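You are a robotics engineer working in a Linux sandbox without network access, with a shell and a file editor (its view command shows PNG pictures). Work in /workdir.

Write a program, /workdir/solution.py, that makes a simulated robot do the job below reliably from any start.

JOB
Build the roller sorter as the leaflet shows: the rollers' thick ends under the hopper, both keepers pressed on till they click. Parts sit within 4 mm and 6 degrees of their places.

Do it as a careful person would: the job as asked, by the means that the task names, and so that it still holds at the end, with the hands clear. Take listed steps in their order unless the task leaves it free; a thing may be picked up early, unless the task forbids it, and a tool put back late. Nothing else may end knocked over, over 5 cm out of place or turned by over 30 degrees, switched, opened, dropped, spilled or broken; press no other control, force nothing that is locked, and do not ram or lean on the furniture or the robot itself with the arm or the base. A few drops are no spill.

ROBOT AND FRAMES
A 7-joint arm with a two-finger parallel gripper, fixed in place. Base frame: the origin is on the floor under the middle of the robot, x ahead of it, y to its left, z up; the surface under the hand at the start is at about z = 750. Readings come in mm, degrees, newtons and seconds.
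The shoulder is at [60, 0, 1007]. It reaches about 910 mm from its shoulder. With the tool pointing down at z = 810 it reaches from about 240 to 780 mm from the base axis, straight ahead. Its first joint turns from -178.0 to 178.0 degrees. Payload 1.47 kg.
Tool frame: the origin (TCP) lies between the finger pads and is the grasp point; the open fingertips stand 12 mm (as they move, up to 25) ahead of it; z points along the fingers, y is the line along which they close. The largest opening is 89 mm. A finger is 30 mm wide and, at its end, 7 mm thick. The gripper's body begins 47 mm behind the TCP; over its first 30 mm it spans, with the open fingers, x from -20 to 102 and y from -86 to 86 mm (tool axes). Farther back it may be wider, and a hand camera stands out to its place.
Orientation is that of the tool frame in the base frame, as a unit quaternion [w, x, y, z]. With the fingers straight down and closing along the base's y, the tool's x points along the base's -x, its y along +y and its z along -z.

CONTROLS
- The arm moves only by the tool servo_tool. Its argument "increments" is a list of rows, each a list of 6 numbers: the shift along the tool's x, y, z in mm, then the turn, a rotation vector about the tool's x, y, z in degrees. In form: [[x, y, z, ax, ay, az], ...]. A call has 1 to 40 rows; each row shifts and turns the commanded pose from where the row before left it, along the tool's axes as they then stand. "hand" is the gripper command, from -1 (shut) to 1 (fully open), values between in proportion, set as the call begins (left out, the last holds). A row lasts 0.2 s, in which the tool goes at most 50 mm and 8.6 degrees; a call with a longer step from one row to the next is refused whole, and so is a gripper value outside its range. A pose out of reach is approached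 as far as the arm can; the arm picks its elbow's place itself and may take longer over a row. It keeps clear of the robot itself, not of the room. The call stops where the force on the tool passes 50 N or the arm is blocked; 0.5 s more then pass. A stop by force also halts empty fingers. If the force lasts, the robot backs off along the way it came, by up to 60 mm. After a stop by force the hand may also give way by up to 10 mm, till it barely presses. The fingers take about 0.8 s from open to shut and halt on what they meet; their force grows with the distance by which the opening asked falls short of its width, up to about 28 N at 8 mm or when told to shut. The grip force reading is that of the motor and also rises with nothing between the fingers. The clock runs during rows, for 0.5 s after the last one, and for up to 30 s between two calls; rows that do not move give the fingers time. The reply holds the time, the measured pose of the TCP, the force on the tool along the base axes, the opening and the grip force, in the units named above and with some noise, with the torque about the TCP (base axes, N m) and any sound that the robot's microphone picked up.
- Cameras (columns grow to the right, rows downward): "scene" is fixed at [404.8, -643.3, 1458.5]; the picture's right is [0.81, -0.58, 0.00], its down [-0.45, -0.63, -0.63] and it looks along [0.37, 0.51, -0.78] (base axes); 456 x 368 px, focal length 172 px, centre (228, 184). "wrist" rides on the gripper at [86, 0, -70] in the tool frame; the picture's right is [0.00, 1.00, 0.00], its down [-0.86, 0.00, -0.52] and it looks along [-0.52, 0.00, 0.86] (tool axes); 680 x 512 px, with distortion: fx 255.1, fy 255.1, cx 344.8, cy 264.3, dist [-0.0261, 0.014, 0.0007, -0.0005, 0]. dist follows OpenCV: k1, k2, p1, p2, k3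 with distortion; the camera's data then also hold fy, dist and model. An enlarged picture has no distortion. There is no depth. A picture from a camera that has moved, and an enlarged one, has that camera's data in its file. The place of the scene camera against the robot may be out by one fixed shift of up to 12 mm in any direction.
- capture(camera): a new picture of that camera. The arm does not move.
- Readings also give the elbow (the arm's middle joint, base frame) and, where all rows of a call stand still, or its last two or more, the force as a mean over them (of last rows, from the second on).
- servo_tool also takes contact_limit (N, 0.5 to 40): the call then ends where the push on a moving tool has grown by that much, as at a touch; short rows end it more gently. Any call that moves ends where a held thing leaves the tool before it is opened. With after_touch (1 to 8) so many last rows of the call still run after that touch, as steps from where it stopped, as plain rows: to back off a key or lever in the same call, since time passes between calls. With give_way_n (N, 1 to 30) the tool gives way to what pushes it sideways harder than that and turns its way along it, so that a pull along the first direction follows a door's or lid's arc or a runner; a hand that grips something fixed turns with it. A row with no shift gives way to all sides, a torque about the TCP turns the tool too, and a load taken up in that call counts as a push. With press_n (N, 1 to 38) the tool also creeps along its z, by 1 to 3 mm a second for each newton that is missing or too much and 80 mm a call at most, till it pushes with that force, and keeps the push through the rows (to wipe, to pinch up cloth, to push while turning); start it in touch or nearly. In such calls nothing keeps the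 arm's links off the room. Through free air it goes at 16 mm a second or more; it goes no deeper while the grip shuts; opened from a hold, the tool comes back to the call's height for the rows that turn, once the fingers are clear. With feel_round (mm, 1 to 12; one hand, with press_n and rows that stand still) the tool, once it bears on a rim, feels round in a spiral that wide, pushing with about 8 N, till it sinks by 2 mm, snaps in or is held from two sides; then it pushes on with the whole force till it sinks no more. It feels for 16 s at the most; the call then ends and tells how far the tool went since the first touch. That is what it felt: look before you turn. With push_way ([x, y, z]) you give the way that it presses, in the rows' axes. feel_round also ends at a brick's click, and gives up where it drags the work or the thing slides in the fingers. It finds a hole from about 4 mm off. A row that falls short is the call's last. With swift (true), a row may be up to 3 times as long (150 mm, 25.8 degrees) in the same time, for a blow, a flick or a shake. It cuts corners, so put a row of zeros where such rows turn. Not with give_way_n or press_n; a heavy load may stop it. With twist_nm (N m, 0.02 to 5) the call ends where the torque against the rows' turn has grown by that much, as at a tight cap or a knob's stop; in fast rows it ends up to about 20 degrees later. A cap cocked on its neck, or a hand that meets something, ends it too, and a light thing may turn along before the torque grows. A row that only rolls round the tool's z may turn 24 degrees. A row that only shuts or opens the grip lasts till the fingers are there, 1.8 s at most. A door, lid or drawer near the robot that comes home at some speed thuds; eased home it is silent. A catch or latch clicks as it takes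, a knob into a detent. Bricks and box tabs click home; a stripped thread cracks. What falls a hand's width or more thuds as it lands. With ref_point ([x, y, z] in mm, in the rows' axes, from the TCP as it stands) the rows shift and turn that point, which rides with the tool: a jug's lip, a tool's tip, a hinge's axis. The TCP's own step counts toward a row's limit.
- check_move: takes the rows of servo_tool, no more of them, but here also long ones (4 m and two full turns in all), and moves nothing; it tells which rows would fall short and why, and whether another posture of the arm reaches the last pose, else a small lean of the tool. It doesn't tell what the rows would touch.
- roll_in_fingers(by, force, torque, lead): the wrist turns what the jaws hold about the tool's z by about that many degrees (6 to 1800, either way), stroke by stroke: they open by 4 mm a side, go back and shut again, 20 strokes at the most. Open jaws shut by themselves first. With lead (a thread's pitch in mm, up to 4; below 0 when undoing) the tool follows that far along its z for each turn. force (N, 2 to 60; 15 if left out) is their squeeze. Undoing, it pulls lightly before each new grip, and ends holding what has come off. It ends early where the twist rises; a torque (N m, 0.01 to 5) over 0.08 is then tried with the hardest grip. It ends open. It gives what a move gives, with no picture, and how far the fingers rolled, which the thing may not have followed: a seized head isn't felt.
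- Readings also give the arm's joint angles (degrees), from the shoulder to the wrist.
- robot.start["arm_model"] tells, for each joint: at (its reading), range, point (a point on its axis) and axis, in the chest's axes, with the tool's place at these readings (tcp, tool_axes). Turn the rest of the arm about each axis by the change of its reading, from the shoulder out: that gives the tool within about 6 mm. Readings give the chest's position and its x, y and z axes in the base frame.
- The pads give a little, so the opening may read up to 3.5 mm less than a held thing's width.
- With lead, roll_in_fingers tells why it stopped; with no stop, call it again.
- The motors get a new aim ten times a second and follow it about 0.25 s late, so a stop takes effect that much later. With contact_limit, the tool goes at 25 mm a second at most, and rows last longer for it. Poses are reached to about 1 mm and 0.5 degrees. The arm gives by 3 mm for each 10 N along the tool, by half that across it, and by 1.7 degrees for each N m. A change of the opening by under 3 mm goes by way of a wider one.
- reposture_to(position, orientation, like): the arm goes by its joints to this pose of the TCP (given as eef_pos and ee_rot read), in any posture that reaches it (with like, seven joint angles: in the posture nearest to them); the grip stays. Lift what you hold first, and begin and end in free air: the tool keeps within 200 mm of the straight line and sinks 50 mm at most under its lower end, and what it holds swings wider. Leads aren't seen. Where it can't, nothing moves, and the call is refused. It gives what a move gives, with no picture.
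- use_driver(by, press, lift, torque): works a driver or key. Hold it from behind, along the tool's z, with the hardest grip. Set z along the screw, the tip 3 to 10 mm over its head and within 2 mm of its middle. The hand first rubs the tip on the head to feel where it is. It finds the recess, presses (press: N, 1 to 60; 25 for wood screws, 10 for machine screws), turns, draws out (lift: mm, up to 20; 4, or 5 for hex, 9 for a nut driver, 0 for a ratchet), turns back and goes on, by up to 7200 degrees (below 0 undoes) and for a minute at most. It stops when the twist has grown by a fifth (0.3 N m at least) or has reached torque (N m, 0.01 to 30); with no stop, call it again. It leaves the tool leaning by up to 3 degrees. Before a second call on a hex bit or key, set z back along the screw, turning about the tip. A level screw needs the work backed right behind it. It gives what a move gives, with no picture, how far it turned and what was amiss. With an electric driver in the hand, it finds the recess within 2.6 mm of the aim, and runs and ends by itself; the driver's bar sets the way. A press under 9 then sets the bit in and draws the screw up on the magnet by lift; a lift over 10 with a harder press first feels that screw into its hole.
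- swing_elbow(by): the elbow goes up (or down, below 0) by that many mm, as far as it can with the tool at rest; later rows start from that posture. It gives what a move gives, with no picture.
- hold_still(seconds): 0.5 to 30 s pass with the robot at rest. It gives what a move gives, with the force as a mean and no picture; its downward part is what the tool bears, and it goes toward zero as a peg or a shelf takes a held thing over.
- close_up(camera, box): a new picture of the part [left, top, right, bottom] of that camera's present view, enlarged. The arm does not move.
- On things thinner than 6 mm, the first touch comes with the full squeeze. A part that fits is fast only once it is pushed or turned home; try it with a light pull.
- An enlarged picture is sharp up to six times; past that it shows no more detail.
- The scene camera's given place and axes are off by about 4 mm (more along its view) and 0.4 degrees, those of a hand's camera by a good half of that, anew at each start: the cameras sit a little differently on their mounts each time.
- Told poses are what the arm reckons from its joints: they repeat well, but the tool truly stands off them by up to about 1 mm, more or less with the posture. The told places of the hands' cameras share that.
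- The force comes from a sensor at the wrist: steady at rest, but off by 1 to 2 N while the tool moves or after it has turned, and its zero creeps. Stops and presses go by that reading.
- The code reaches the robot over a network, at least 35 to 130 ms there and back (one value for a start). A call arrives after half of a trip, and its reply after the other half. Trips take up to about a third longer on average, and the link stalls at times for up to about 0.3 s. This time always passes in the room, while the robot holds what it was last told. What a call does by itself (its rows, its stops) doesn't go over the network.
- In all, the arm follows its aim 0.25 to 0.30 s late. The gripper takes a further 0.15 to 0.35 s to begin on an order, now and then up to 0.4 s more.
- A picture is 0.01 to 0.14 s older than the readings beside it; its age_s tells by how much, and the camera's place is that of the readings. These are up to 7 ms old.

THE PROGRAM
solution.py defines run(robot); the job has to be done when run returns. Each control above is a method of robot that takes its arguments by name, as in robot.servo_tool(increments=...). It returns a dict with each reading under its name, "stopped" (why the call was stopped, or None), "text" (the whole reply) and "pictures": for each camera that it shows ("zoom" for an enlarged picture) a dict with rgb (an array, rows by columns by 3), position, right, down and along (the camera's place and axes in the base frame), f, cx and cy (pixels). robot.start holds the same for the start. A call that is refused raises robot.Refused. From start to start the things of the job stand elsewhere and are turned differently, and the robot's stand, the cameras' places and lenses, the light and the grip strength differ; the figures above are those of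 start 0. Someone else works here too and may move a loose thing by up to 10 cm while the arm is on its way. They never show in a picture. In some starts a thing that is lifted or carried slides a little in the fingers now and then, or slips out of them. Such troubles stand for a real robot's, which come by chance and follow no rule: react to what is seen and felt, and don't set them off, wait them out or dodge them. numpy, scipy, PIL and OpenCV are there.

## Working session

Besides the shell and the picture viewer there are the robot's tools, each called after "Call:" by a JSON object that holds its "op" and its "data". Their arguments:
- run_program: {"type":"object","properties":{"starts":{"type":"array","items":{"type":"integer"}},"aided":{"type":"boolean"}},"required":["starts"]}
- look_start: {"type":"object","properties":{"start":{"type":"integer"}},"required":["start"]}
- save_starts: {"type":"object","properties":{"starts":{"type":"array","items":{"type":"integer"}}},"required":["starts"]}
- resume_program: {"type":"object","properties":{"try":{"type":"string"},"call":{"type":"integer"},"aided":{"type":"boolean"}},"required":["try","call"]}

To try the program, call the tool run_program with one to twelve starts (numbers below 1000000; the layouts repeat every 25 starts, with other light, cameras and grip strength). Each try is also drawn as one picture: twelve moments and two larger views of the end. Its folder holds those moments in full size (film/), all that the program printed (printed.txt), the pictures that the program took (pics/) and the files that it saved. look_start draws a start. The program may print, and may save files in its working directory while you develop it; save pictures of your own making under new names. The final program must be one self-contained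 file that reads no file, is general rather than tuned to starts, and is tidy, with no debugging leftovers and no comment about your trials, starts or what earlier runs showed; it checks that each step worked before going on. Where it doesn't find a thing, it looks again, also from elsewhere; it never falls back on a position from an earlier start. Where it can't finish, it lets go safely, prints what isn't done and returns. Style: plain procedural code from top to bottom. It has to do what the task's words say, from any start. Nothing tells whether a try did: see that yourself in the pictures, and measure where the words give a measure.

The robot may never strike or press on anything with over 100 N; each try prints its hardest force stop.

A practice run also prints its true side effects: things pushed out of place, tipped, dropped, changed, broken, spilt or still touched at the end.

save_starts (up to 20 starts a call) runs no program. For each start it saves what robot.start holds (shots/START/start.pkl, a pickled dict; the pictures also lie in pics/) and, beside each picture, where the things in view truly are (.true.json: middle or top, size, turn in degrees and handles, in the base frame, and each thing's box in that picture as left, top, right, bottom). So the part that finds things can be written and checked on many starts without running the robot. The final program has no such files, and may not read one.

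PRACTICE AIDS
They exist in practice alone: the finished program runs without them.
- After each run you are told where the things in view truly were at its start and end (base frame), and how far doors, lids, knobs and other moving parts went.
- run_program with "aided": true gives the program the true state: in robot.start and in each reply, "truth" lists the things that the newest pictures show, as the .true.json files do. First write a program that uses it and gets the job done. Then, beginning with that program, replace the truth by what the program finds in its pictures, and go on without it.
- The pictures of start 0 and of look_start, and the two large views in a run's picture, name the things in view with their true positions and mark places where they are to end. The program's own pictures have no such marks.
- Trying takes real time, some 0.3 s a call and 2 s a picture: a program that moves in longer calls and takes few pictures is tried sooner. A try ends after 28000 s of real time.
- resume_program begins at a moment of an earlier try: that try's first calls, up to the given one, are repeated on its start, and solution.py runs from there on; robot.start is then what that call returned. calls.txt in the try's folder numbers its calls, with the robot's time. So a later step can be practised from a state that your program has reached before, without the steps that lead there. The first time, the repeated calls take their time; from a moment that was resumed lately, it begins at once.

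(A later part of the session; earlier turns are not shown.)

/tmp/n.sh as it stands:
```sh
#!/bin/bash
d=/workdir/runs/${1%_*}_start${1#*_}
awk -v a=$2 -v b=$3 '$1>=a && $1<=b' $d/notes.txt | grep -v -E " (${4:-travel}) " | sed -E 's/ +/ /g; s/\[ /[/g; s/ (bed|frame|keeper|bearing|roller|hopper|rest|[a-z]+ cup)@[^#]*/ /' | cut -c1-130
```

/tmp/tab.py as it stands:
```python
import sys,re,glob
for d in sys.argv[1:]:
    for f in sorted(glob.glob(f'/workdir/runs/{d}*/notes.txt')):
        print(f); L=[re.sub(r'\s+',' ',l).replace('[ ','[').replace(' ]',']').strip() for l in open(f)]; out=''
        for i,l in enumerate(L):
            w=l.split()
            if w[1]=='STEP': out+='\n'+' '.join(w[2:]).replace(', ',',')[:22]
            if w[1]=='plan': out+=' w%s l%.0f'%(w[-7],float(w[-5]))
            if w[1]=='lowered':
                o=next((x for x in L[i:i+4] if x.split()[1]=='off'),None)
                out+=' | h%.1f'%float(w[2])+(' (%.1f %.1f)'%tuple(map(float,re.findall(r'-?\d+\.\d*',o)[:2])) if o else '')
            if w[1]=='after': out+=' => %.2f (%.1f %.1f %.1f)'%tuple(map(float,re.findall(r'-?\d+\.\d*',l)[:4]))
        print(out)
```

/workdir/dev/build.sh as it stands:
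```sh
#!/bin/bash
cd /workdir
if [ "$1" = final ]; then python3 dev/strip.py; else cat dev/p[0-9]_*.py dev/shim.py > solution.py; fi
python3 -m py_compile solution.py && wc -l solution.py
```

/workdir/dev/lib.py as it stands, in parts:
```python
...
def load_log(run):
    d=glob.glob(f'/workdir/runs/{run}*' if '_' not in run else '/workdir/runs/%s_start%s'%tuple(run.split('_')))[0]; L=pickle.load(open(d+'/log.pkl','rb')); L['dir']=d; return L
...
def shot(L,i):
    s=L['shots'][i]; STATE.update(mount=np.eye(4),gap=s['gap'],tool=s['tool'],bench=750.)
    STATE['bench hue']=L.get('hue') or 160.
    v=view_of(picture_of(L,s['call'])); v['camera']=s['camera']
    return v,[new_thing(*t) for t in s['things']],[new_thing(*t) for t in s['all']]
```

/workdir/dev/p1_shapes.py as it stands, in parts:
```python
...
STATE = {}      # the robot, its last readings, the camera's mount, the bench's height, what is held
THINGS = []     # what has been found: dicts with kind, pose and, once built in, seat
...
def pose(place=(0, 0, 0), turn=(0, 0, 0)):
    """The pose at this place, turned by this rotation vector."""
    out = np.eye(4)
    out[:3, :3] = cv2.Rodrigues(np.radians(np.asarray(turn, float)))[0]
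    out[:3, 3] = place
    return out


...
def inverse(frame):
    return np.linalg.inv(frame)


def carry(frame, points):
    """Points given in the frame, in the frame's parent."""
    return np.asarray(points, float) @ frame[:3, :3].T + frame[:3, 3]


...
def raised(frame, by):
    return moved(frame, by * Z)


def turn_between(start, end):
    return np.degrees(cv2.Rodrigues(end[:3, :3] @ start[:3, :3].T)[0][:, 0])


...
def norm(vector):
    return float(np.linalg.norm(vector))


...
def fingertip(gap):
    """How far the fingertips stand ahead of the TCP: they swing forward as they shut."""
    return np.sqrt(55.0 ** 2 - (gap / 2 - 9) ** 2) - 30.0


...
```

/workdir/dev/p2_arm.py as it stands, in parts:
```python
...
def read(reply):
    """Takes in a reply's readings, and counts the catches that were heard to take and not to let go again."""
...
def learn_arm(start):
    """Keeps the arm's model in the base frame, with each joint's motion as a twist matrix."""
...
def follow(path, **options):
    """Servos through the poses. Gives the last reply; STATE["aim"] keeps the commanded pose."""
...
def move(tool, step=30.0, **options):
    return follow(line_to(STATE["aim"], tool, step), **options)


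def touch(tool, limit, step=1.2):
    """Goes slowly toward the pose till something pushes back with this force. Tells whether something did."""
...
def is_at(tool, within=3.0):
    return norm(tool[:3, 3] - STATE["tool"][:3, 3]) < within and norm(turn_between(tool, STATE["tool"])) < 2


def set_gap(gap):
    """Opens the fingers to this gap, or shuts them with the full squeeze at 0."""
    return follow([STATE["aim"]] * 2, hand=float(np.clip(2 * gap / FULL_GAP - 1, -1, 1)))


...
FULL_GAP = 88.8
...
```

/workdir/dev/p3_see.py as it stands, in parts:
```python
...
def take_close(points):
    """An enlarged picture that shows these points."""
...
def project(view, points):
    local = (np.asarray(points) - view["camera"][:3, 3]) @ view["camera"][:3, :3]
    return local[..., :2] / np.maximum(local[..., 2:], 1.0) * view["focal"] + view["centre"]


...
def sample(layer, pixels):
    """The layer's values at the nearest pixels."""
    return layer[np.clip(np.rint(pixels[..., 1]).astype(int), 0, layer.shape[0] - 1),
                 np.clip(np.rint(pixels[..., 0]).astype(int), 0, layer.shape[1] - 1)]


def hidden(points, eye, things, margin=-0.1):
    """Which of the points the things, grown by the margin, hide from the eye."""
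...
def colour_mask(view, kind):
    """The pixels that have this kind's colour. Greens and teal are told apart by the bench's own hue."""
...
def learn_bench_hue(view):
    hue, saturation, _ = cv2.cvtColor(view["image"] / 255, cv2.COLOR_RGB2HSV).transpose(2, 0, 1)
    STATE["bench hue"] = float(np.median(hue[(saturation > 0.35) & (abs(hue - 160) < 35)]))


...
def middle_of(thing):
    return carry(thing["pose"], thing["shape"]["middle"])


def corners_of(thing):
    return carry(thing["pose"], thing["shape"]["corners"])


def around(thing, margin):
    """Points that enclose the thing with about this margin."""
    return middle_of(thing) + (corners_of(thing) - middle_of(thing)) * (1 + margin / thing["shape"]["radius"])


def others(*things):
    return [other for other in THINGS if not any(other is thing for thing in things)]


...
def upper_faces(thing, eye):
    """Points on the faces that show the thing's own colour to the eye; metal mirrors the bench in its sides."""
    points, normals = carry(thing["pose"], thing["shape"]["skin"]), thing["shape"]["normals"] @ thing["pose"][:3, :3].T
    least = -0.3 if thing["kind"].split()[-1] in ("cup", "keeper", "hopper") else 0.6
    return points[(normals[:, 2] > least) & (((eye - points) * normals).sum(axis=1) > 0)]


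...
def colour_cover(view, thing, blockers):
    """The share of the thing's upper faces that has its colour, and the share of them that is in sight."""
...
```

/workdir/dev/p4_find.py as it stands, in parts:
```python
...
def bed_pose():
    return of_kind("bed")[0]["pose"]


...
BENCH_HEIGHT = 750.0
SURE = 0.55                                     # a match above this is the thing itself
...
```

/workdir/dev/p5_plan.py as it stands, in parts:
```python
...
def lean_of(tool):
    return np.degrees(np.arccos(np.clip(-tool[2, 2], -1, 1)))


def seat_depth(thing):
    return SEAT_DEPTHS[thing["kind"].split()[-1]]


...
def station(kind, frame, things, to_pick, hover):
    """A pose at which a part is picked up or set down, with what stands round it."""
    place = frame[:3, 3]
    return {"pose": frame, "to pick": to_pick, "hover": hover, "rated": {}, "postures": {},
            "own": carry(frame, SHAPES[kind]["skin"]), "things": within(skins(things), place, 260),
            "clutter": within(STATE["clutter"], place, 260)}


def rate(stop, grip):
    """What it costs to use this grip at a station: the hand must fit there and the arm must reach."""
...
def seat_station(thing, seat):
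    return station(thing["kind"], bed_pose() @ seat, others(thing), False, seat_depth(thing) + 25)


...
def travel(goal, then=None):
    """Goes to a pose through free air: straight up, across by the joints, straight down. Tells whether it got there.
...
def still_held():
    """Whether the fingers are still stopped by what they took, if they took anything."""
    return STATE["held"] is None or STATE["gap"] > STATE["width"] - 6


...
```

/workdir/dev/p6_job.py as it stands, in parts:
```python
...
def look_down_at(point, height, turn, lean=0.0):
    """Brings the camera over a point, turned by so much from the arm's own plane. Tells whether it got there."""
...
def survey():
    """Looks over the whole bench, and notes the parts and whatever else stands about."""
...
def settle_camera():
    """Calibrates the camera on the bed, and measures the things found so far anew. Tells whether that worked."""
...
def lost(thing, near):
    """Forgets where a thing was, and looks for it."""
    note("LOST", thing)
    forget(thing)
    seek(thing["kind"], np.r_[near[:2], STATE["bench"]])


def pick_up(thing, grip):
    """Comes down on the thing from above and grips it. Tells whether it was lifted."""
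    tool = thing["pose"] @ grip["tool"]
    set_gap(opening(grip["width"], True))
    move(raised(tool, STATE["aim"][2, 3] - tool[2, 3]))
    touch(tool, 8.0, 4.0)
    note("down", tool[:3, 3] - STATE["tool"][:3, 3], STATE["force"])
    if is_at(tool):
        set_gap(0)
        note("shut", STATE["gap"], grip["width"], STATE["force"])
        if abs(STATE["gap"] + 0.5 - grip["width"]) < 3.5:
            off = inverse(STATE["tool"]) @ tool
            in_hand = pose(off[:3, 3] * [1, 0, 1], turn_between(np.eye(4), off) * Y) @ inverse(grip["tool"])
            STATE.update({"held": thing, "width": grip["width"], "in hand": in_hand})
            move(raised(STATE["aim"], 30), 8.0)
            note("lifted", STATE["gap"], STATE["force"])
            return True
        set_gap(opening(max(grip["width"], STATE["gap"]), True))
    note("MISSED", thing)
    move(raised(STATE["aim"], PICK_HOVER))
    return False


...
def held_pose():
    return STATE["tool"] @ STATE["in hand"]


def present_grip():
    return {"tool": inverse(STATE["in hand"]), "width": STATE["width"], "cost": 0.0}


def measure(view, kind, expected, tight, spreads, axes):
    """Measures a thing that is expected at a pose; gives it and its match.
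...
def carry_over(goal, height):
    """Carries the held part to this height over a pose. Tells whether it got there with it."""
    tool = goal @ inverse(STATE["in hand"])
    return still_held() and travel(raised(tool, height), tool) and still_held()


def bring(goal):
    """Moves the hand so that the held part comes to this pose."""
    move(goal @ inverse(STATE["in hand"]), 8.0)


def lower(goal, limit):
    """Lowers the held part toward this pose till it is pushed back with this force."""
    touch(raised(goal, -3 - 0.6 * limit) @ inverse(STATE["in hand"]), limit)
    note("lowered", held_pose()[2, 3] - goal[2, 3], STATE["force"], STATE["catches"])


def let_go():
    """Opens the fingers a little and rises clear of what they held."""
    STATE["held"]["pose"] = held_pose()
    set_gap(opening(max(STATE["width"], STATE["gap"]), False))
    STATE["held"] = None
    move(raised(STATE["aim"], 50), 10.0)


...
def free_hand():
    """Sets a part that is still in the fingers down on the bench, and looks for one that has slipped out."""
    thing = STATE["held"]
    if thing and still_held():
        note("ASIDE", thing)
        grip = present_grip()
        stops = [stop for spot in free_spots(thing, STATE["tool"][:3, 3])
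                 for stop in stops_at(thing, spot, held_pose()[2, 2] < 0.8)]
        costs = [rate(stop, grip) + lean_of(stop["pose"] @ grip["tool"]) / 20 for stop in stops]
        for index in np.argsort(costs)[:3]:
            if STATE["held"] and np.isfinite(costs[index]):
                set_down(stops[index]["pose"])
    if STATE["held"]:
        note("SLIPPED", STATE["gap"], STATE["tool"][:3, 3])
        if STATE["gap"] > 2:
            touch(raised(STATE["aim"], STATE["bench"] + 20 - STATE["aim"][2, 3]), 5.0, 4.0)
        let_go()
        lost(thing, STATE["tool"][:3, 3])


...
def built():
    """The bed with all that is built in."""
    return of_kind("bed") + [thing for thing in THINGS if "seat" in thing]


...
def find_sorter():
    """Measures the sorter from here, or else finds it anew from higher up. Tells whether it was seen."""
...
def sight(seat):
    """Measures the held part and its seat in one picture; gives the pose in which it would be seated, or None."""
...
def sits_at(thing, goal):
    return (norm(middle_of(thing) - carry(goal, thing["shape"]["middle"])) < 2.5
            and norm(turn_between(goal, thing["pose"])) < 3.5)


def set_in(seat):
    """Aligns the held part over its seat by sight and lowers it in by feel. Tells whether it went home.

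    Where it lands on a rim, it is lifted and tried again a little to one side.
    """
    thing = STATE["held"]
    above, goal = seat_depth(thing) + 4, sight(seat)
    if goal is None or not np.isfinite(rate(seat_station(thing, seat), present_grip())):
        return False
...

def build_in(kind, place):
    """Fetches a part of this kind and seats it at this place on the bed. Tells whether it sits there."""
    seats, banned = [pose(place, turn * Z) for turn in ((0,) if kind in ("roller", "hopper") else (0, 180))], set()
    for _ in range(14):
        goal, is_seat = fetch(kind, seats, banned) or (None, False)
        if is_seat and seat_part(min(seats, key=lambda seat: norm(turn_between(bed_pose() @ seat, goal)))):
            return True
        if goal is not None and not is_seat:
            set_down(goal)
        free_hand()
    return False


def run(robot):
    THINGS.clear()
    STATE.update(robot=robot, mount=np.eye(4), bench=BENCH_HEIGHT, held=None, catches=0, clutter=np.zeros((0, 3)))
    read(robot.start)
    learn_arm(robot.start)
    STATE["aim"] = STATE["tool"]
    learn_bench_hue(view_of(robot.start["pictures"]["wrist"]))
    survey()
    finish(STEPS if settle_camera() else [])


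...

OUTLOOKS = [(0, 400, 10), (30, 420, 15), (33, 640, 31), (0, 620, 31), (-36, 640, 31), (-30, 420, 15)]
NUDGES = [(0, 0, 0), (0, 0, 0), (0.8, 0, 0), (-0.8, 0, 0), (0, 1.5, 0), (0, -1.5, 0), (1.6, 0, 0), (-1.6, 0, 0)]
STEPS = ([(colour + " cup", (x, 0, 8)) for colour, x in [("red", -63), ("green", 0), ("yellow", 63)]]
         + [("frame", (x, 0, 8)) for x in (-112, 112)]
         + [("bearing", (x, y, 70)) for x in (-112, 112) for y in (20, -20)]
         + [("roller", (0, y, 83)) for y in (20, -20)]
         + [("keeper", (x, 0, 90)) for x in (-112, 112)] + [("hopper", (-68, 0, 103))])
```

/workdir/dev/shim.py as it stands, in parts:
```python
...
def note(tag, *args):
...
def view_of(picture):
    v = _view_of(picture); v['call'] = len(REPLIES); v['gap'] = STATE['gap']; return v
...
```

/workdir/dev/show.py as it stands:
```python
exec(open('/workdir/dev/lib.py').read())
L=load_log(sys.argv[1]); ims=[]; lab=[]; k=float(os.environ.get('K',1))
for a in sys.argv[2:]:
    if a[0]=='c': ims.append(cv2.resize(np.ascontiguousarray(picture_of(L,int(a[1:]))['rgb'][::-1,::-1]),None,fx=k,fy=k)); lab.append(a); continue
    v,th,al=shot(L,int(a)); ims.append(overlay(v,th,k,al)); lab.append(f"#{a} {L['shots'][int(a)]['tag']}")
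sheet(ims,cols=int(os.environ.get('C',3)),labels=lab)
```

```bash
cd /workdir; python3 - <<'E'
import pickle
L=pickle.load(open('runs/009_start150/log.pkl','rb'))
seen=set()
for n,k,r in L['replies']:
    if n not in seen: seen.add(n); print(n,[x for x in r.keys()], r.get('text','')[:200].replace('\n','; '))
E
cp dev/p6_job.py /tmp/p6_before.py
python3 - <<'E'
p='/workdir/dev/p6_job.py'; s=open(p).read()
def rep(a,b):
    global s
    assert s.count(a)==1,(s.count(a),a); s=s.replace(a,b)
rep('''            STATE.update({"held": thing, "width": grip["width"], "in hand": in_hand})''',
    '''            STATE.update({"held": thing, "grip": grip, "in hand": in_hand})''')
rep('''def present_grip():
    return {"tool": inverse(STATE["in hand"]), "width": STATE["width"], "cost": 0.0}
''','''def rate_held(stop):
    """What it costs to bring the held part to a station, as it now sits in the fingers."""
    return rate(dict(stop, own=np.zeros((0, 3)), rated={}), dict(STATE["grip"], tool=inverse(STATE["in hand"])))


def has_slid():
    change = STATE["in hand"] @ STATE["grip"]["tool"]
    return norm(change[:3, 3]) > 3 or norm(turn_between(np.eye(4), change)) > 4
''')
rep('''max(STATE["width"], STATE["gap"]), False))''','''max(STATE["grip"]["width"], STATE["gap"]), False))''')
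rep('''        grip = present_grip()
        stops = [stop for spot''','''        stops = [stop for spot''')
rep('''costs = [rate(stop, grip) + lean_of(stop["pose"] @ grip["tool"]) / 20 for stop in stops]''',
    '''costs = [rate_held(stop) + lean_of(stop["pose"] @ inverse(STATE["in hand"])) / 20 for stop in stops]''')
a=s.index('def set_in(seat):'); b=s.index('def build_in(kind, place):')
s=s[:a]+'''def feel_in():
    """Feels round on the rim on which the held part bears, till it sinks in."""
    follow([STATE["aim"]] * 3, press_n=11, feel_round=3, push_way=(-STATE["aim"][2, :3]).tolist())
    STATE["aim"] = STATE["tool"]
    touch(raised(STATE["aim"], -5), 2.0)


def set_in(seat):
    """Aligns the held part over its seat by sight and lowers it in by feel. Tells whether it went home.

    Where it lands on a rim it feels round, unless that would rock a frame; else it is lifted and tried again.
    """
    thing, clicks = STATE["held"], STATE["catches"]
    above, goal = seat_depth(thing) + 4, sight(seat)
    if goal is None or (has_slid() and not np.isfinite(rate_held(seat_station(thing, seat)))):
        return False
    for nudge in NUDGES:
        bring(raised(goal, above))
        goal = sight(seat)
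        if goal is None:
            break
        bring(raised(goal @ pose(nudge), above))
        lower(goal @ pose(nudge), 15.0)
        if thing["kind"] not in ("bearing", "roller") and 3 < held_pose()[2, 3] - goal[2, 3] < above - 2:
            feel_in()
            note("felt", held_pose()[2, 3] - goal[2, 3], STATE["force"])
        if STATE["catches"] > clicks:
            return True
        goal = sight(seat)
        if goal is not None and sits_at(thing, goal):
            return True
        note("STUCK", thing)
        move(raised(STATE["aim"], (bed_pose() @ seat)[2, 3] + above - held_pose()[2, 3]), 4.0)
        if goal is None:
            break
    if still_held():
        move(raised(STATE["aim"], 20), 8.0)
    return False


def inspect(thing, seat):
    """Looks at a part that should be in its seat, and notes where it lies. Tells whether it was seen."""
    thing["pose"] = goal = bed_pose() @ seat
    view = take_close(around(thing, 25))
    seen, match = measure(view, thing["kind"], goal, (0.7, 0.7, 0.4, 0.3, 0.3, 0.5),
                          [(4, 4, 4, 6, 6, 4), (10, 10, 10, 20, 20, 10)], pose(middle_of(thing)))
    note("after", match, (middle_of(seen) - carry(goal, thing["shape"]["middle"])) @ goal[:3, :3], turn_between(goal, seen["pose"]), seen, view)
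    if match > SURE:
        thing["pose"] = seen["pose"]
    return match > SURE


def seat_part(seat):
    """Carries the held part to its seat, sets it in and checks it. Tells whether it sits there."""
    thing, clicks = STATE["held"], STATE["catches"]
    for _ in range(3):
        goal = bed_pose() @ seat
        if not carry_over(goal, seat_depth(thing) + 25) or not find_sorter():
            return False
        if not is_at(raised(bed_pose() @ seat, seat_depth(thing) + 25) @ inverse(STATE["in hand"]), 10):
            continue
        if not set_in(seat):
            return False
        let_go()
        seen = inspect(thing, seat) or (look_down_at(middle_of(thing), 230, 0) and inspect(thing, seat))
        if STATE["catches"] > clicks or (seen and sits_at(thing, bed_pose() @ seat)):
            thing.update(seat=seat, pose=bed_pose() @ seat)
            return True
        if not seen:
            lost(thing, middle_of(thing))
            return False
        note("NOT SEATED", thing)
        tool = thing["pose"] @ STATE["grip"]["tool"]
        if not travel(raised(tool, 50), tool) or not pick_up(thing, STATE["grip"]):
            return False
    return False


def press_home(keeper, force):
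    """Presses on a keeper's middle with the shut fingertips."""
    stop = station("keeper", keeper["pose"], others(keeper), False, 45)
    pushes = [{"tool": pose(20 * Z, turn * Z) @ pose(turn=(180 + lean) * X) @ pose([0, -lean / 3, -fingertip(0)]),
               "width": 0, "cost": lean / 10} for turn in range(0, 360, 45) for lean in (0, 20)]
    push = min(pushes, key=lambda push: push["cost"] + rate(stop, push))
    tool = keeper["pose"] @ push["tool"]
    if np.isfinite(rate(stop, push)) and travel(raised(tool, 45), tool):
        set_gap(0)
        touch(tool, 8.0, 4.0)
        touch(raised(tool, -12 - 0.6 * force), force)
        note("PRESSED", STATE["tool"][2, 3] - tool[2, 3], STATE["force"], STATE["catches"])
        move(raised(tool, 45), 10.0)
        set_gap(FULL_GAP / 2)


def keepers_hold():
    """Presses on the keepers that are built in till each has been heard to click. Tells whether they all have."""
    keepers = [thing for thing in built() if thing["kind"] == "keeper"]
    for force in (12.0, 18.0, 28.0):
        for keeper in sorted(keepers, key=lambda keeper: norm(middle_of(keeper) - STATE["tool"][:3, 3])):
            if STATE["catches"] < len(keepers):
                press_home(keeper, force)
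    return STATE["catches"] >= len(keepers)


'''+s[b:]
rep('''goal)))):
            return True
''','''goal)))):
            return keepers_hold()
''')
a=s.index('def run(robot):'); b=s.index('OUTLOOKS =')
s=s[:a]+'''def misplaced():
    """Looks at the whole sorter from above, with the hand clear; gives the parts that show out of their seats."""
    if not look_down_at(bed_pose()[:3, 3], 290, 0) or not find_sorter():
        return []
    view, wrong = take_close(corners_of(built()[0])), []
    for thing in built()[1:]:
        if colour_cover(view, thing, others(thing))[1] > 0.5:
            seen, match = measure(view, thing["kind"], thing["pose"], (0.7, 0.7, 0.4, 0.3, 0.3, 0.5), [], None)
            note("final", match, middle_of(seen) - middle_of(thing), seen, view)
            if match < 0.4 or not sits_at(seen, thing["pose"]):
                wrong.append(thing["kind"])
    return wrong


def run(robot):
    THINGS.clear()
    STATE.update(robot=robot, mount=np.eye(4), bench=BENCH_HEIGHT, held=None, catches=0, clutter=np.zeros((0, 3)))
    read(robot.start)
    learn_arm(robot.start)
    STATE["aim"] = STATE["tool"]
    learn_bench_hue(view_of(robot.start["pictures"]["wrist"]))
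    survey()
    if settle_camera():
        finish(STEPS)
    else:
        print("Not done: the bed was not found, so nothing is built.")


def finish(steps):
    left = list(steps)
    while left and build_in(*left[0]):
        left.pop(0)
    undone = misplaced() + [kind for kind, _ in left]
    print("Not done: " + ", ".join(undone) if undone else "The sorter is built.")


'''+s[b:]
open(p,'w').write(s)
p='/workdir/dev/p5_plan.py'; s=open(p).read()
rep('STATE["gap"] > STATE["width"] - 6','STATE["gap"] > STATE["grip"]["width"] - 6')
open(p,'w').write(s)
E
grep -n 'STATE\["width"\]\|present_grip' dev/p*.py; dev/build.sh
```

```text
reposture_to ['stopped', 'text', 'time', 'eef_pos', 'ee_rot', 'contact_force', 'torque', 'grip_width', 'grasp_force', 'joint angles', 'elbow', 'chest position', 'chest axes', 'truth', 'pictures'] time: 3.9; eef_pos: [460.3, 0.3, 1060.2]; ee_rot: [0.002, 0.996, 0.0, 0.088]; contact_force: [0.3, 0.1, -0.1]; torque: [0.01, 0.04, 0.01]; grip_width: 88.7; grasp_force: 0.1; joint angles: [1.1, -23.6, -0.8,
capture ['stopped', 'text', 'taken', 'truth', 'pictures'] taken
close_up ['stopped', 'text', '1.71 times; it has an f, cx and cy of its own', 'truth', 'pictures'] 1.71 times; it has an f, cx and cy of its own
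servo_tool ['stopped', 'text', 'time', 'eef_pos', 'ee_rot', 'contact_force', 'mean force', 'torque', 'grip_width', 'grasp_force', 'joint angles', 'elbow', "joints allow a turn about the tool's z of", 'chest position', 'chest axes', 'truth', 'pictures'] time: 69.8; eef_pos: [700.9, -368.9, 863.8]; ee_rot: [0.055, 0.945, -0.202, 0.253]; contact_force: [0.4, 0.3, 0.1]; mean force: [0.32, 0.39, 0.03]; torque: [-0.02, 0.05, -0.03]; grip_width: 63.9; grasp_force
1726 solution.py
```

Call:
{"op": "run_program", "data": {"starts": [152,154,155], "aided": true}}

```text
start 152: the program ran to its end; ended at 888 s after 601 calls; force stops 0; side effects: none; picture: runs/013_start152/film.png
truly, at the start (base frame, mm): sorter bed middle [506.0, -90.0, 817.0], turned 23.0 degrees; red catch cup middle [732.0, -448.0, 771.0], turned 153.0 degrees; green catch cup middle [478.0, -429.0, 771.0], turned -80.0 degrees; yellow catch cup middle [626.0, -469.0, 771.0], turned 35.0 degrees; end frame middle [593.0, 128.0, 796.0], turned -69.0 degrees; bronze bearing middle [851.0, 308.0, 760.0], turned 162.0 degrees; bronze bearing middle [427.0, 355.0, 760.0], turned 112.0 degrees; end frame middle [507.0, 217.0, 796.0], turned -112.0 degrees; bronze bearing middle [706.0, 294.0, 760.0], turned 138.0 degrees; bronze bearing middle [560.0, 321.0, 760.0], turned -38.0 degrees; stepped roller middle [560.0, -276.0, 773.0], turned 79.0 degrees; stepped roller middle [548.0, -337.0, 773.0], turned 79.0 degrees; blue hopper middle [738.0, 147.0, 772.0], turned -39.0 degrees; orange keeper middle [744.0, -79.0, 756.0], turned 137.0 degrees; orange keeper middle [423.0, 93.0, 756.0], turned -134.0 degrees; roller rest middle [560.0, -307.0, 763.0], turned -11.0 degrees
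truly, at the end (base frame, mm): sorter bed middle [506.0, -90.0, 817.0], turned 23.0 degrees; red catch cup middle [448.0, -115.0, 779.0], turned 23.0 degrees; green catch cup middle [506.0, -91.0, 779.0], turned 23.0 degrees; yellow catch cup middle [563.0, -66.0, 779.0], turned -157.0 degrees; end frame middle [403.0, -133.0, 805.0], turned -157.0 degrees; bronze bearing middle [616.0, -65.0, 830.0], turned 23.0 degrees; bronze bearing middle [394.0, -114.0, 830.0], turned 23.0 degrees; end frame middle [609.0, -46.0, 805.0], turned -157.0 degrees; bronze bearing middle [410.0, -152.0, 830.0], turned 23.0 degrees; bronze bearing middle [601.0, -27.0, 830.0], turned -157.0 degrees; stepped roller middle [491.0, -73.0, 833.0], turned 113.0 degrees; stepped roller middle [507.0, -111.0, 833.0], turned 113.0 degrees; blue hopper middle [738.0, 147.0, 772.0], turned -39.0 degrees; orange keeper middle [744.0, -79.0, 756.0], turned 137.0 degrees; orange keeper middle [320.0, -300.0, 756.0], turned 131.0 degrees; roller rest middle [560.0, -308.0, 763.0], turned -11.0 degrees
truly, parts that move: second cardboard box left flap turns from -90 (shut) to 60 (open) degrees: 7 at the start, 7 to 7 on the way, 7 at the end
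Not done: keeper, keeper, hopper
calls 601 cpu 137 56 SLID 0.91 [0.02|99 SLID 0.97 [-1.12|160 MISSED bearing|163 LOST bearing|241 SLID 0.99 [-0.29|323 ASIDE keeper|327 SLID 0.61 [-14.86|343 ASIDE keeper|365 ASIDE keeper|388 ASIDE keeper|392 SLID 0.57 [-13.38|408 ASIDE keeper|427 ASIDE keeper|449 ASIDE keeper|467 ASIDE keeper|486 ASIDE keeper|508 ASIDE keeper|531 ASIDE keeper|552 ASIDE keeper|572 ASIDE keeper|591 ASIDE keeper

start 154: the program ran to its end; ended at 717 s after 422 calls; force stops 0; side effects: none; picture: runs/013_start154/film.png
truly, at the start (base frame, mm): sorter bed middle [608.0, -54.0, 817.0], turned -2.0 degrees; red catch cup middle [719.0, -389.0, 771.0], turned -128.0 degrees; green catch cup middle [446.0, -295.0, 771.0], turned 166.0 degrees; yellow catch cup middle [453.0, -474.0, 771.0], turned 5.0 degrees; end frame middle [607.0, 227.0, 796.0], turned -109.0 degrees; bronze bearing middle [514.0, 362.0, 760.0], turned -83.0 degrees; bronze bearing middle [748.0, 179.0, 760.0], turned -118.0 degrees; end frame middle [576.0, 148.0, 796.0], turned -99.0 degrees; bronze bearing middle [438.0, 200.0, 760.0], turned 29.0 degrees; bronze bearing middle [542.0, 71.0, 760.0], turned -171.0 degrees; stepped roller middle [680.0, -201.0, 773.0], turned 92.0 degrees; stepped roller middle [683.0, -263.0, 773.0], turned 92.0 degrees; blue hopper middle [705.0, 332.0, 772.0], turned -161.0 degrees; orange keeper middle [397.0, 56.0, 756.0], turned 130.0 degrees; orange keeper middle [363.0, 259.0, 756.0], turned 151.0 degrees
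truly, at the end (base frame, mm): sorter bed middle [608.0, -54.0, 817.0], turned -2.0 degrees; red catch cup middle [545.0, -51.0, 779.0], turned -2.0 degrees; green catch cup middle [608.0, -53.0, 779.0], turned 178.0 degrees; yellow catch cup middle [670.0, -56.0, 779.0], turned -2.0 degrees; end frame middle [720.0, -59.0, 805.0], turned 178.0 degrees; end frame middle [496.0, -49.0, 805.0], turned 178.0 degrees; bronze bearing middle [496.0, -69.0, 830.0], turned -2.0 degrees; stepped roller middle [602.0, -33.0, 833.0], turned 88.0 degrees; stepped roller middle [601.0, -74.0, 833.0], turned 88.0 degrees; orange keeper middle [588.0, 170.0, 756.0], turned 18.0 degrees; orange keeper middle [363.0, 259.0, 756.0], turned 151.0 degrees; leaflet middle [902.0, 80.0, 883.0], turned -88.0 degrees; roller rest middle [688.0, -230.0, 763.0], turned 2.0 degrees
truly, parts that move: second cardboard box left flap turns from -90 (shut) to 60 (open) degrees: 7 at the start, 7 to 7 on the way, 7 at the end
Not done: keeper, keeper, hopper
calls 422 cpu 135 51 SLID 0.93 [0.88|111 SLID 0.98 [0.35|130 STOPPED reposture_to the|130 SLIPPED 0.00 [720.1|132 LOST frame|169 STOPPED reposture_to the|169 SLIPPED 0.00 [651.|171 LOST frame|183 SLID 0.97 [|233 STOPPED servo_tool stopped|233 SLIPPED 0.00 [541.7|235 LOST bearing|245 MISSED bearing|248 LOST bearing|306 SLID 1.00 [-2.4|389 SLID 0.61 [-16.22|389 ASIDE keeper|393 SLID 0.81 [|399 LOST keeper|414 ASIDE keeper|418 SLID 0.59 [-14.48

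start 155: the program ran to its end; ended at 623 s after 399 calls; force stops 0; side effects: none; picture: runs/013_start155/film.png
truly, at the start (base frame, mm): sorter bed middle [463.0, 25.0, 817.0], turned 66.0 degrees; red catch cup middle [782.0, -305.0, 771.0], turned 78.0 degrees; green catch cup middle [664.0, -398.0, 771.0], turned 14.0 degrees; yellow catch cup middle [488.0, -371.0, 771.0], turned -11.0 degrees; end frame middle [657.0, 268.0, 796.0], turned -63.0 degrees; bronze bearing middle [795.0, 351.0, 760.0], turned -16.0 degrees; bronze bearing middle [422.0, 257.0, 760.0], turned 60.0 degrees; end frame middle [550.0, 240.0, 796.0], turned -107.0 degrees; bronze bearing middle [403.0, 350.0, 760.0], turned 33.0 degrees; bronze bearing middle [707.0, 80.0, 760.0], turned -70.0 degrees; stepped roller middle [533.0, -206.0, 773.0], turned 99.0 degrees; stepped roller middle [543.0, -267.0, 773.0], turned 99.0 degrees; blue hopper middle [637.0, 380.0, 772.0], turned 132.0 degrees; orange keeper middle [739.0, 192.0, 756.0], turned 169.0 degrees; orange keeper middle [694.0, -78.0, 756.0], turned 29.0 degrees
truly, at the end (base frame, mm): sorter bed middle [463.0, 25.0, 817.0], turned 66.0 degrees; red catch cup middle [437.0, -33.0, 779.0], turned -114.0 degrees; green catch cup middle [463.0, 24.0, 779.0], turned -114.0 degrees; yellow catch cup middle [488.0, 82.0, 779.0], turned 67.0 degrees; end frame middle [508.0, 127.0, 805.0], turned -114.0 degrees; bronze bearing middle [527.0, 119.0, 830.0], turned 66.0 degrees; end frame middle [418.0, -78.0, 804.0], turned -114.0 degrees; bronze bearing middle [489.0, 135.0, 830.0], turned -114.0 degrees; bronze bearing middle [437.0, -86.0, 830.0], turned -114.0 degrees; stepped roller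 middle [441.0, 27.0, 833.0], turned 156.0 degrees; stepped roller middle [479.0, 10.0, 833.0], turned 156.0 degrees; blue hopper middle [416.0, -29.0, 875.0], turned 66.0 degrees; orange keeper middle [508.0, 127.0, 846.0], turned 67.0 degrees; orange keeper middle [418.0, -78.0, 846.0], turned -114.0 degrees; roller rest middle [544.0, -234.0, 763.0], turned 9.0 degrees
truly, parts that move: second cardboard box left flap turns from -90 (shut) to 60 (open) degrees: 7 at the start, 7 to 7 on the way, 7 at the end
The sorter is built.
calls 399 cpu 92 68 SLID 0.95 [|109 SLID 0.98 [|111 SLID 0.99 [-0.57|126 SLIPPED 0.00 [657.7|128 LOST frame|166 SLID 1.00 [|171 STUCK bearing|177 STUCK bearing|183 STUCK bearing|224 STOPPED reposture_to the|224 SLIPPED 0.00 [486.4|226 LOST bearing|258 REFUSED reposture_to it|258 ASIDE bearing|334 MISSED keeper|337 LOST keeper|357 HEARD snap|374 HEARD snap
```

```bash
cd /workdir; python3 /tmp/tab.py 013 | cut -c1-200; /tmp/n.sh 013_152 310 370; echo; /tmp/n.sh 013_154 375 422
```

```text
/workdir/runs/013_start152/notes.txt

red cup (-63,0,8) w52 l30 | h0.2 (-0.2 -0.0) => 0.98 (-0.3 0.3 0.8)
green cup (0,0,8) w52 l0 | h0.1 (-0.8 0.4) => 0.98 (-0.5 0.5 0.4)
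yellow cup (63,0,8) w52 l30 w52 l30 | h-0.4 (-0.8 0.6) => 0.99 (-1.2 0.5 0.0)
frame (-112,0,8) w20 l0 | h-1.3 (0.0 0.5) => 0.99 (-0.0 0.0 -0.9)
frame (112,0,8) w20 l0 | h-0.4 (0.3 -0.0) => 0.97 (0.2 -0.1 -0.7)
bearing (-112,20,70) w32 l0 w32 l0 w32 l0 | h-0.4 (0.7 -0.1) => 0.95 (0.6 -0.0 -0.3)
bearing (-112,-20,70) w32 l0 | h0.1 (0.5 -0.3) => 0.97 (-0.3 -0.2 -0.1)
bearing (112,20,70) w32 l0 | h-0.2 (0.7 0.2) => 0.95 (0.5 -0.2 -0.4)
bearing (112,-20,70) w28 l60 w28 l60 | h-1.7 w32 l0 | h0.3 (-0.6 0.2) => 0.96 (-0.1 0.1 -0.1)
roller (0,20,83) w29 l0 | h-0.5 (1.1 0.3) => 0.94 (0.4 0.3 -0.8)
roller (0,-20,83) w29 l0 | h1.2 (0.6 -1.4) => 0.96 (0.5 -0.4 -0.5)
keeper (-112,0,90) w84 l0 | h7.7 w84 l0 | h0.0 w84 l0 | h0.2 w84 l0 | h8.8 w84 l0 | h-0.3 w84 l0 | h0.2 w84 l0 | h-0.2 w84 l0 | h-0.2 w84 l0 | h-0.5 w84 l0 | h0.3 w84 l0 | h-0.3 w84 l0 | h0.2 w84 l0 |
/workdir/runs/013_start154/notes.txt

red cup (-63,0,8) w54 l15 | h-0.2 (-0.3 0.4) => 0.97 (-0.5 0.8 0.2)
green cup (0,0,8) w52 l0 | h-0.3 (0.8 0.5) => 0.94 (0.4 0.2 -0.5)
yellow cup (63,0,8) w52 l0 | h0.0 (-1.1 0.2) => 0.98 (-0.4 -0.0 0.6)
frame (-112,0,8) w20 l0 | h-0.5 (0.3 -0.1) => 0.99 (0.1 -0.2 -0.5)
frame (112,0,8) w20 l0 w20 l0 w84 l0 | h0.0 w84 l60 | h-1.1 w20 l0 | h-1.1 (-0.5 -0.0) => 0.99 (-0.3 0.2 -0.6)
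bearing (-112,20,70) w32 l0 w32 l0 w32 l0 w32 l0 | h0.4 (-0.6 -0.2) => 0.98 (-0.4 -0.7 -0.4)
bearing (-112,-20,70) w32 l0 | h-0.0 (0.5 0.4) => 0.96 (0.3 0.5 -0.1)
bearing (112,20,70) w32 l0 | h-0.5 (-0.6 -0.8) => 0.99 (-0.3 -0.1 -0.4)
bearing (112,-20,70) w32 l0 | h0.4 (0.7 0.2) => 0.98 (-0.6 0.3 -0.2)
roller (0,20,83) w29 l0 | h-0.0 (1.0 0.2) => 0.94 (0.5 -0.2 -0.4)
roller (0,-20,83) w29 l0 | h0.4 (0.3 -1.1) => 0.97 (0.1 -0.4 -0.4)
keeper (-112,0,90) w84 l0 | h3.2 w84 l30 w84 l0 | h8.3 w84 l0 w84 l0 w84 l0 w84 l0 w84 l0 w84 l0 w84 l0 w84 l0 w84 l0 w84 l15 w84 l15
/workdir/runs/013_start155/notes.txt

red cup (-63,0,8) w54 l30 | h-0.7 (0.1 0.7) => 0.96 (0.3 0.3 0.2)
green cup (0,0,8) w52 l15 | h-0.6 (-0.6 0.7) => 0.94 (-0.1 0.6 -0.4)
yellow cup (63,0,8) w52 l0 | h0.1 (-0.4 0.5) => 0.98 (-0.3 0.3 1.0)
frame (-112,0,8) w20 l0 | h-0.4 (0.4 -0.8) => 0.99 (-0.7 -0.8 -0.5)
frame (112,0,8) w20 l0 w20 l0 | h-0.7 (0.4 -0.2) => 0.99 (0.1 -0.5 -0.5)
bearing (-112,20,70) w32 l0 | h17.4 (-0.2 0.4) | h17.2 (-0.1 0.5) | h19.6 (1.2 -1.3) | h-0.3 (-0.6 -0.2) => 0.94 (-0.7 0.0 -0.1)
bearing (-112,-20,70) w32 l0 | h0.5 (0.1 -0.2) => 0.97 (-0.8 0.7 0.4)
bearing (112,20,70) w32 l0 w32 l0 | h-0.2 (0.6 -0.4) => 0.99 (-0.6 0.7 -0.9)
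bearing (112,-20,70) w28 l45 | h-0.2 w32 l0 | h-0.1 (-0.2 0.4) => 0.94 (0.4 0.1 -0.2)
roller (0,20,83) w29 l0 | h-0.5 (-0.1 -0.1) => 0.93 (-0.4 -0.5 -0.8)
roller (0,-20,83) w29 l0 | h1.0 (-0.1 0.2) => 0.95 (-0.4 0.7 0.7)
keeper (-112,0,90) w84 l1 w84 l1 w84 l1 | h-1.0 => 0.90 (0.1 -0.0 0.1)
keeper (112,0,90) w84 l1 | h-0.3 => 0.86 (0.4 -0.2 0.4)
hopper (-68,0,103) w26 l0 | h1.0 (0.4 0.2) => 0.95 (0.1 0.1 -0.1)
310 locate 0.99 #132
313 down [0.12 0.05 -0.52] [0.4 0.1 0.2]
314 shut 84.00 84 [0. 0.2 0.2]
315 lifted 84.00 [-0.2 0. -0.2]
319 sorter 0.79 #133
320 held 0.75 [-0.1 -0.06 -0.03] [-0.02 -0.12 0.02] #134
320 seat 0.88 #135
320 off [-1. -0.36 35.61] [0.03 0.26 0.04]
322 held 0.41 [0.17 0.2 0.31] [0.02 -0.02 -0.02] #136
322 seat 0.86 #137
322 off [0.57 -0.02 15.74] [-0.12 -0.27 -0.11]
323 ASIDE 
327 SLID 0.61 [-14.86 1.15 3.2 ] [-0.03 35.03 0.01] #138
329 lowered 7.67 [-0.1 -0.1 0.1] 0
331 plan keeper 84 0.00 0.17 True [450. 90. 771.92]
333 locate 0.86 #139
336 down [-0.02 0.52 -0.7 ] [-0.1 0. 0. ]
337 shut 84.00 84 [0.2 0.1 0.2]
338 lifted 84.00 [0. 0.1 -0.3]
342 sorter 0.81 #140
343 held 0.52 [-0.03 0.06 0.08] [-0.05 -0.1 0.04] #141
343 seat 0.89 #142
343 off [-0.67 0.36 35.67] [0.06 0.06 -0.46]
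343 ASIDE 
346 held 0.71 [0.01 -0.33 0.05] [-0.07 -0.14 0.06] #143
348 lowered 0.02 [0. -0.1 0.5] 0
350 plan keeper 84 0.00 0.17 True [320. -300. 771.92]
352 locate 0.87 #144
355 down [-0.34 -0.06 -0.57] [-0.1 0.2 0.4]
356 shut 84.00 84 [-0.2 -0.2 0.3]
357 lifted 84.00 [0.1 0. -0.6]
361 sorter 0.82 #145
362 held 0.66 [-0.22 0.04 -0.16] [-0.07 -0.15 0.06] #146
362 seat 0.88 #147
362 off [-0.77 -0.5 34.2 ] [-0.13 0.09 -0.33]
364 held 0.48 [0.01 -0.02 0.17] [-0. -0.02 0. ] #148
364 seat 0.85 #149
364 off [0.59 -0.35 15.33] [-0.14 0.06 0.56]
365 ASIDE 
369 held 0.66 [0.01 0.12 0.19] [-0.02 -0.01 0.01] #150

375 after 0.97 [0.13 -0.42 -0.39] [0.01 0.06 -0.14] #135
375 STEP keeper (-112, 0, 90)
375 plan keeper 84 0.02 0.25 True [396.94 57.49 772.98]
379 locate 0.99 #136
382 down [0.07 0.08 -0.25] [0.1 -0.2 -0.1]
383 shut 84.00 84 [0.1 -0.2 -0.1]
384 lifted 84.00 [-0.2 0.1 -0.5]
388 sorter 0.84 #137
389 SLID 0.61 [-16.22 0.83 2.01] [-0.05 37.97 0.02] #138
389 seat 0.87 #139
389 off [-6.97 -1.16 37.07] [-1.32 -38.01 0.09]
389 ASIDE 
393 SLID 0.81 [2.64 -0.53 -2.55] [-0. 9.14 0. ] #140
395 lowered 3.20 [0.1 0.2 0.9] 0
397 plan keeper 84 60.00 30.28 True [587.09 179.07 774.35]
399 locate 0.16 #141
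399 LOST 
400 seek keeper [590. 170. 751.93]
402 found keeper 0.81 0.00 #142
402 plan keeper 84 0.10 0.28 True [592.71 163.79 773.79]
404 locate 0.93 #143
407 down [-0.07 0.29 0.62] [-0.1 -0.2 -0.2]
408 shut 84.00 84 [0.1 0. 0.1]
409 lifted 84.00 [0.2 -0.1 -0.4]
413 sorter 0.83 #144
414 held 0.50 [0.15 -0.7 0.27] [0.1 -0.09 -0.07] #145
414 seat 0.87 #146
414 off [0.16 -0.11 35.8 ] [0.25 0.14 -0.12]
414 ASIDE 
418 SLID 0.59 [-14.48 1.19 2.43] [0.25 37.88 -0.11] #147
420 lowered 8.35 [-0.4 0. 0.3] 0
422 plan keeper 84 0.00 0.31 True [590. 170. 772.93]
422 plan keeper 84 0.00 0.31 True [590. 170. 769.93]
422 plan keeper 84 0.00 0.31 True [582.38 167.56 769.93]
422 plan keeper 84 0.00 0.31 True [597.62 172.44 769.93]
422 plan keeper 84 0.00 0.31 True [590. 170. 767.93]
422 plan keeper 84 0.00 0.31 True [590. 170. 772.93]
422 plan keeper 84 0.00 0.31 True [582.38 167.56 767.93]
422 plan keeper 84 0.00 0.31 True [597.62 172.44 767.93]
422 plan keeper 84 0.00 0.31 True [590. 170. 769.93]
422 plan keeper 84 15.00 15.31 True [587.29 169.13 772.55]
422 plan keeper 84 15.00 14.69 True [592.71 170.87 772.55]
```

```bash
cd /workdir; export OMP_NUM_THREADS=1; K=0.62 C=3 python3 dev/show.py 013_152 134 136 138 c322 c327 c343; cp /tmp/m.png /tmp/m1.png;  K=0.62 C=3 python3 dev/show.py 013_154 138 140 145 c389 c393 c414
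```

```text
(no output)
```

View /tmp/m1.png

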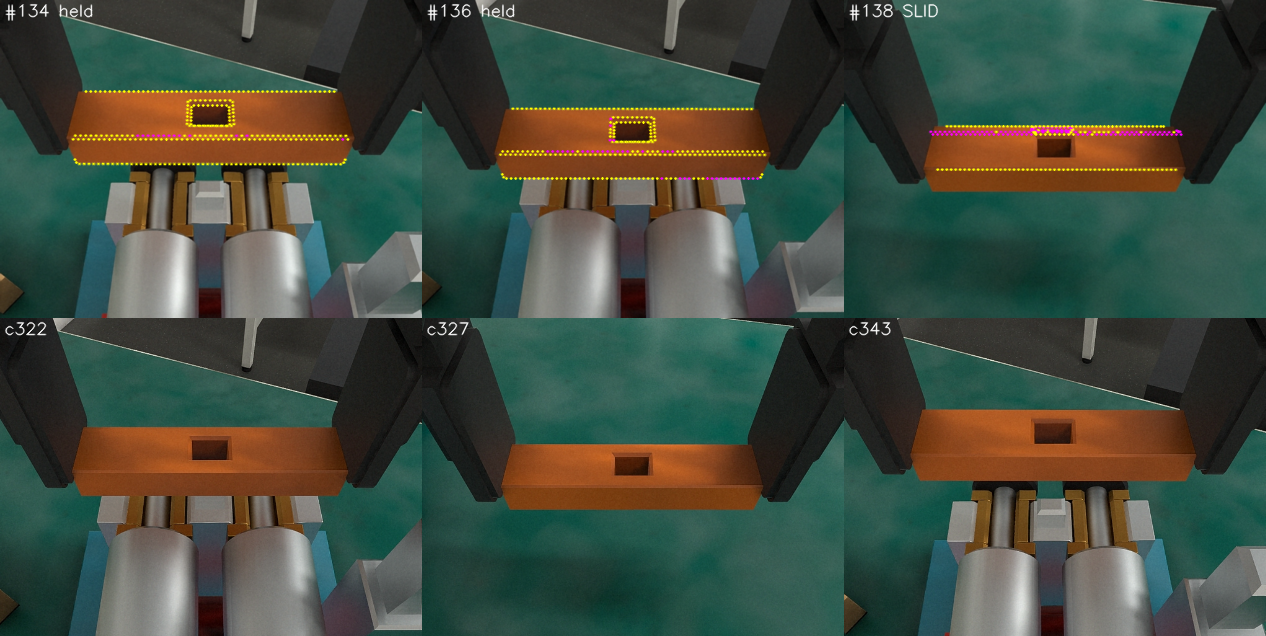

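View /tmp/m.png

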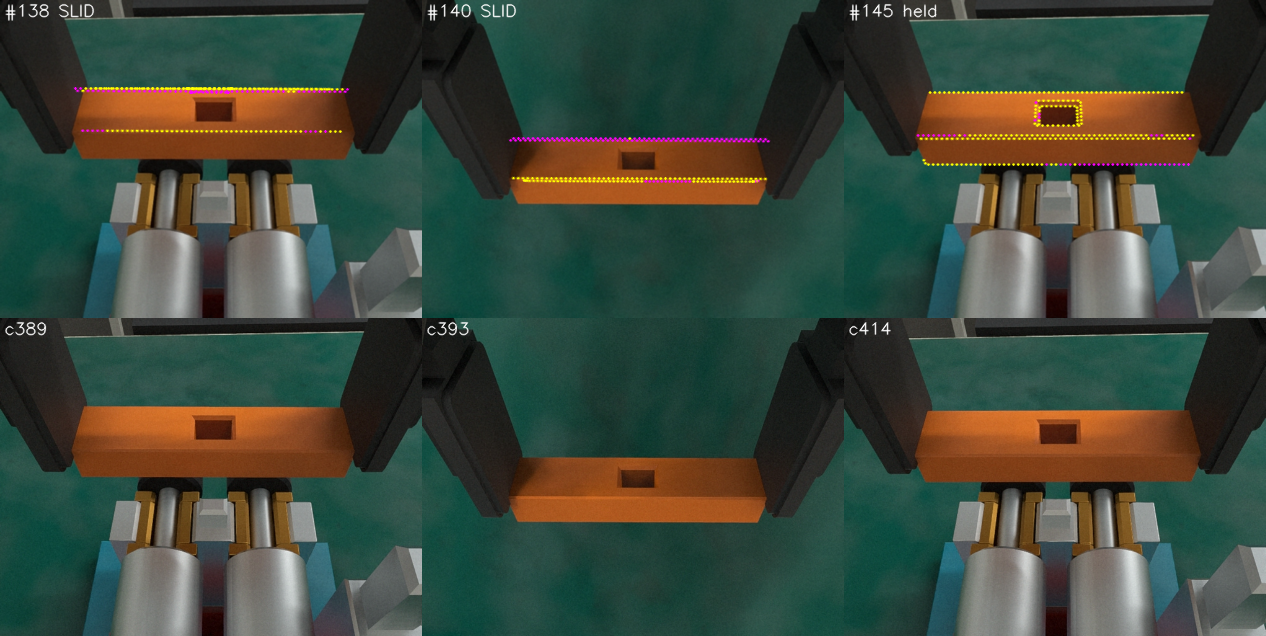

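```bash
cd /workdir; export OMP_NUM_THREADS=1; cat > /tmp/hsv.py <<'E'
exec(open('/workdir/dev/lib.py').read())
import collections
for run in sys.argv[2:]:
    L=load_log(run); acc=collections.defaultdict(list); cov=collections.defaultdict(list)
    for i,s in enumerate(L['shots']):
        if s['tag'] in('held','locate','after') and s['things'] and s['things'][0][0] in sys.argv[1].split(','):
            v,th,al=shot(L,i); t=th[0]; eye=v['camera'][:3,3]
            u=upper_faces(t,eye); u=u[~hidden(u,eye,[t]+al+[v['hand']],-0.1)]
            if len(u)<10: continue
            colour_mask(v,t['kind']); p=project(v,u); h,s_,val=(sample(x,p) for x in v['hsv'])
            acc[(t['kind'],s['tag'])].append(np.c_[(h+60)%360-60,s_,val]); cov[(t['kind'],s['tag'])].append(colour_cover(v,t,al)[0])
    for k,a in sorted(acc.items()):
        a=np.vstack(a); q=np.percentile(a,[10,50,90],axis=0); print(run,k,'H',q[:,0].round(0),'S',q[:,1].round(2),'V',q[:,2].round(2),'cover min %.2f'%min(cov[k]))
E
python3 /tmp/hsv.py keeper,bearing 009_150 009_151 009_153 013_152 013_154 013_155 | grep -v "bearing', 'held\|bearing', 'after"
```

```text
009_150 ('bearing', 'locate') H [ 30.  36. 107.] S [0.35 0.74 0.9 ] V [0.26 0.44 0.59] cover min 0.85
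009_150 ('keeper', 'after') H [23. 25. 27.] S [0.66 0.78 0.84] V [0.41 0.8  0.99] cover min 0.74
009_150 ('keeper', 'held') H [22. 23. 25.] S [0.57 0.78 0.86] V [0.44 0.6  0.86] cover min 0.51
009_150 ('keeper', 'locate') H [25. 27. 32.] S [0.6  0.75 0.85] V [0.45 0.85 1.  ] cover min 0.71
009_151 ('bearing', 'locate') H [30. 36. 89.] S [0.09 0.72 0.86] V [0.22 0.36 0.52] cover min 0.00
009_151 ('keeper', 'after') H [22. 26. 36.] S [0.55 0.78 0.85] V [0.31 0.54 0.84] cover min 0.65
009_151 ('keeper', 'held') H [22. 24. 25.] S [0.49 0.8  0.87] V [0.34 0.57 0.83] cover min 0.59
009_151 ('keeper', 'locate') H [ 23.  26. 164.] S [0.57 0.77 0.83] V [0.27 0.6  0.94] cover min 0.00
009_153 ('bearing', 'locate') H [29. 36. 98.] S [0.35 0.73 0.89] V [0.23 0.37 0.56] cover min 0.86
009_153 ('keeper', 'after') H [23. 25. 26.] S [0.63 0.82 0.86] V [0.47 0.83 0.97] cover min 0.75
009_153 ('keeper', 'held') H [22. 24. 26.] S [0.5  0.81 0.88] V [0.36 0.71 0.91] cover min 0.43
009_153 ('keeper', 'locate') H [25. 26. 29.] S [0.63 0.81 0.86] V [0.35 0.81 1.  ] cover min 0.78
013_152 ('bearing', 'locate') H [ 30.  35. 166.] S [0.35 0.73 0.84] V [0.25 0.4  0.58] cover min 0.00
013_152 ('keeper', 'held') H [21. 23. 33.] S [0.44 0.78 0.83] V [0.31 0.51 0.74] cover min 0.25
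013_152 ('keeper', 'locate') H [23. 25. 33.] S [0.61 0.8  0.87] V [0.29 0.68 0.98] cover min 0.62
013_154 ('bearing', 'locate') H [ 30.  37. 168.] S [0.33 0.72 0.91] V [0.23 0.36 0.57] cover min 0.00
013_154 ('keeper', 'held') H [21. 22. 27.] S [0.56 0.78 0.82] V [0.29 0.51 0.76] cover min 0.42
013_154 ('keeper', 'locate') H [ 24.  26. 158.] S [0.51 0.77 0.87] V [0.21 0.77 0.99] cover min 0.55
013_155 ('bearing', 'locate') H [30. 36. 92.] S [0.35 0.73 0.88] V [0.33 0.54 0.73] cover min 0.87
013_155 ('keeper', 'after') H [24. 29. 33.] S [0.49 0.66 0.84] V [0.62 0.98 1.  ] cover min 0.95
013_155 ('keeper', 'held') H [23. 26. 29.] S [0.56 0.78 0.85] V [0.53 0.94 1.  ] cover min 0.91
013_155 ('keeper', 'locate') H [ 25.  30. 162.] S [0.51 0.64 0.85] V [0.34 0.74 0.99] cover min 0.00
```

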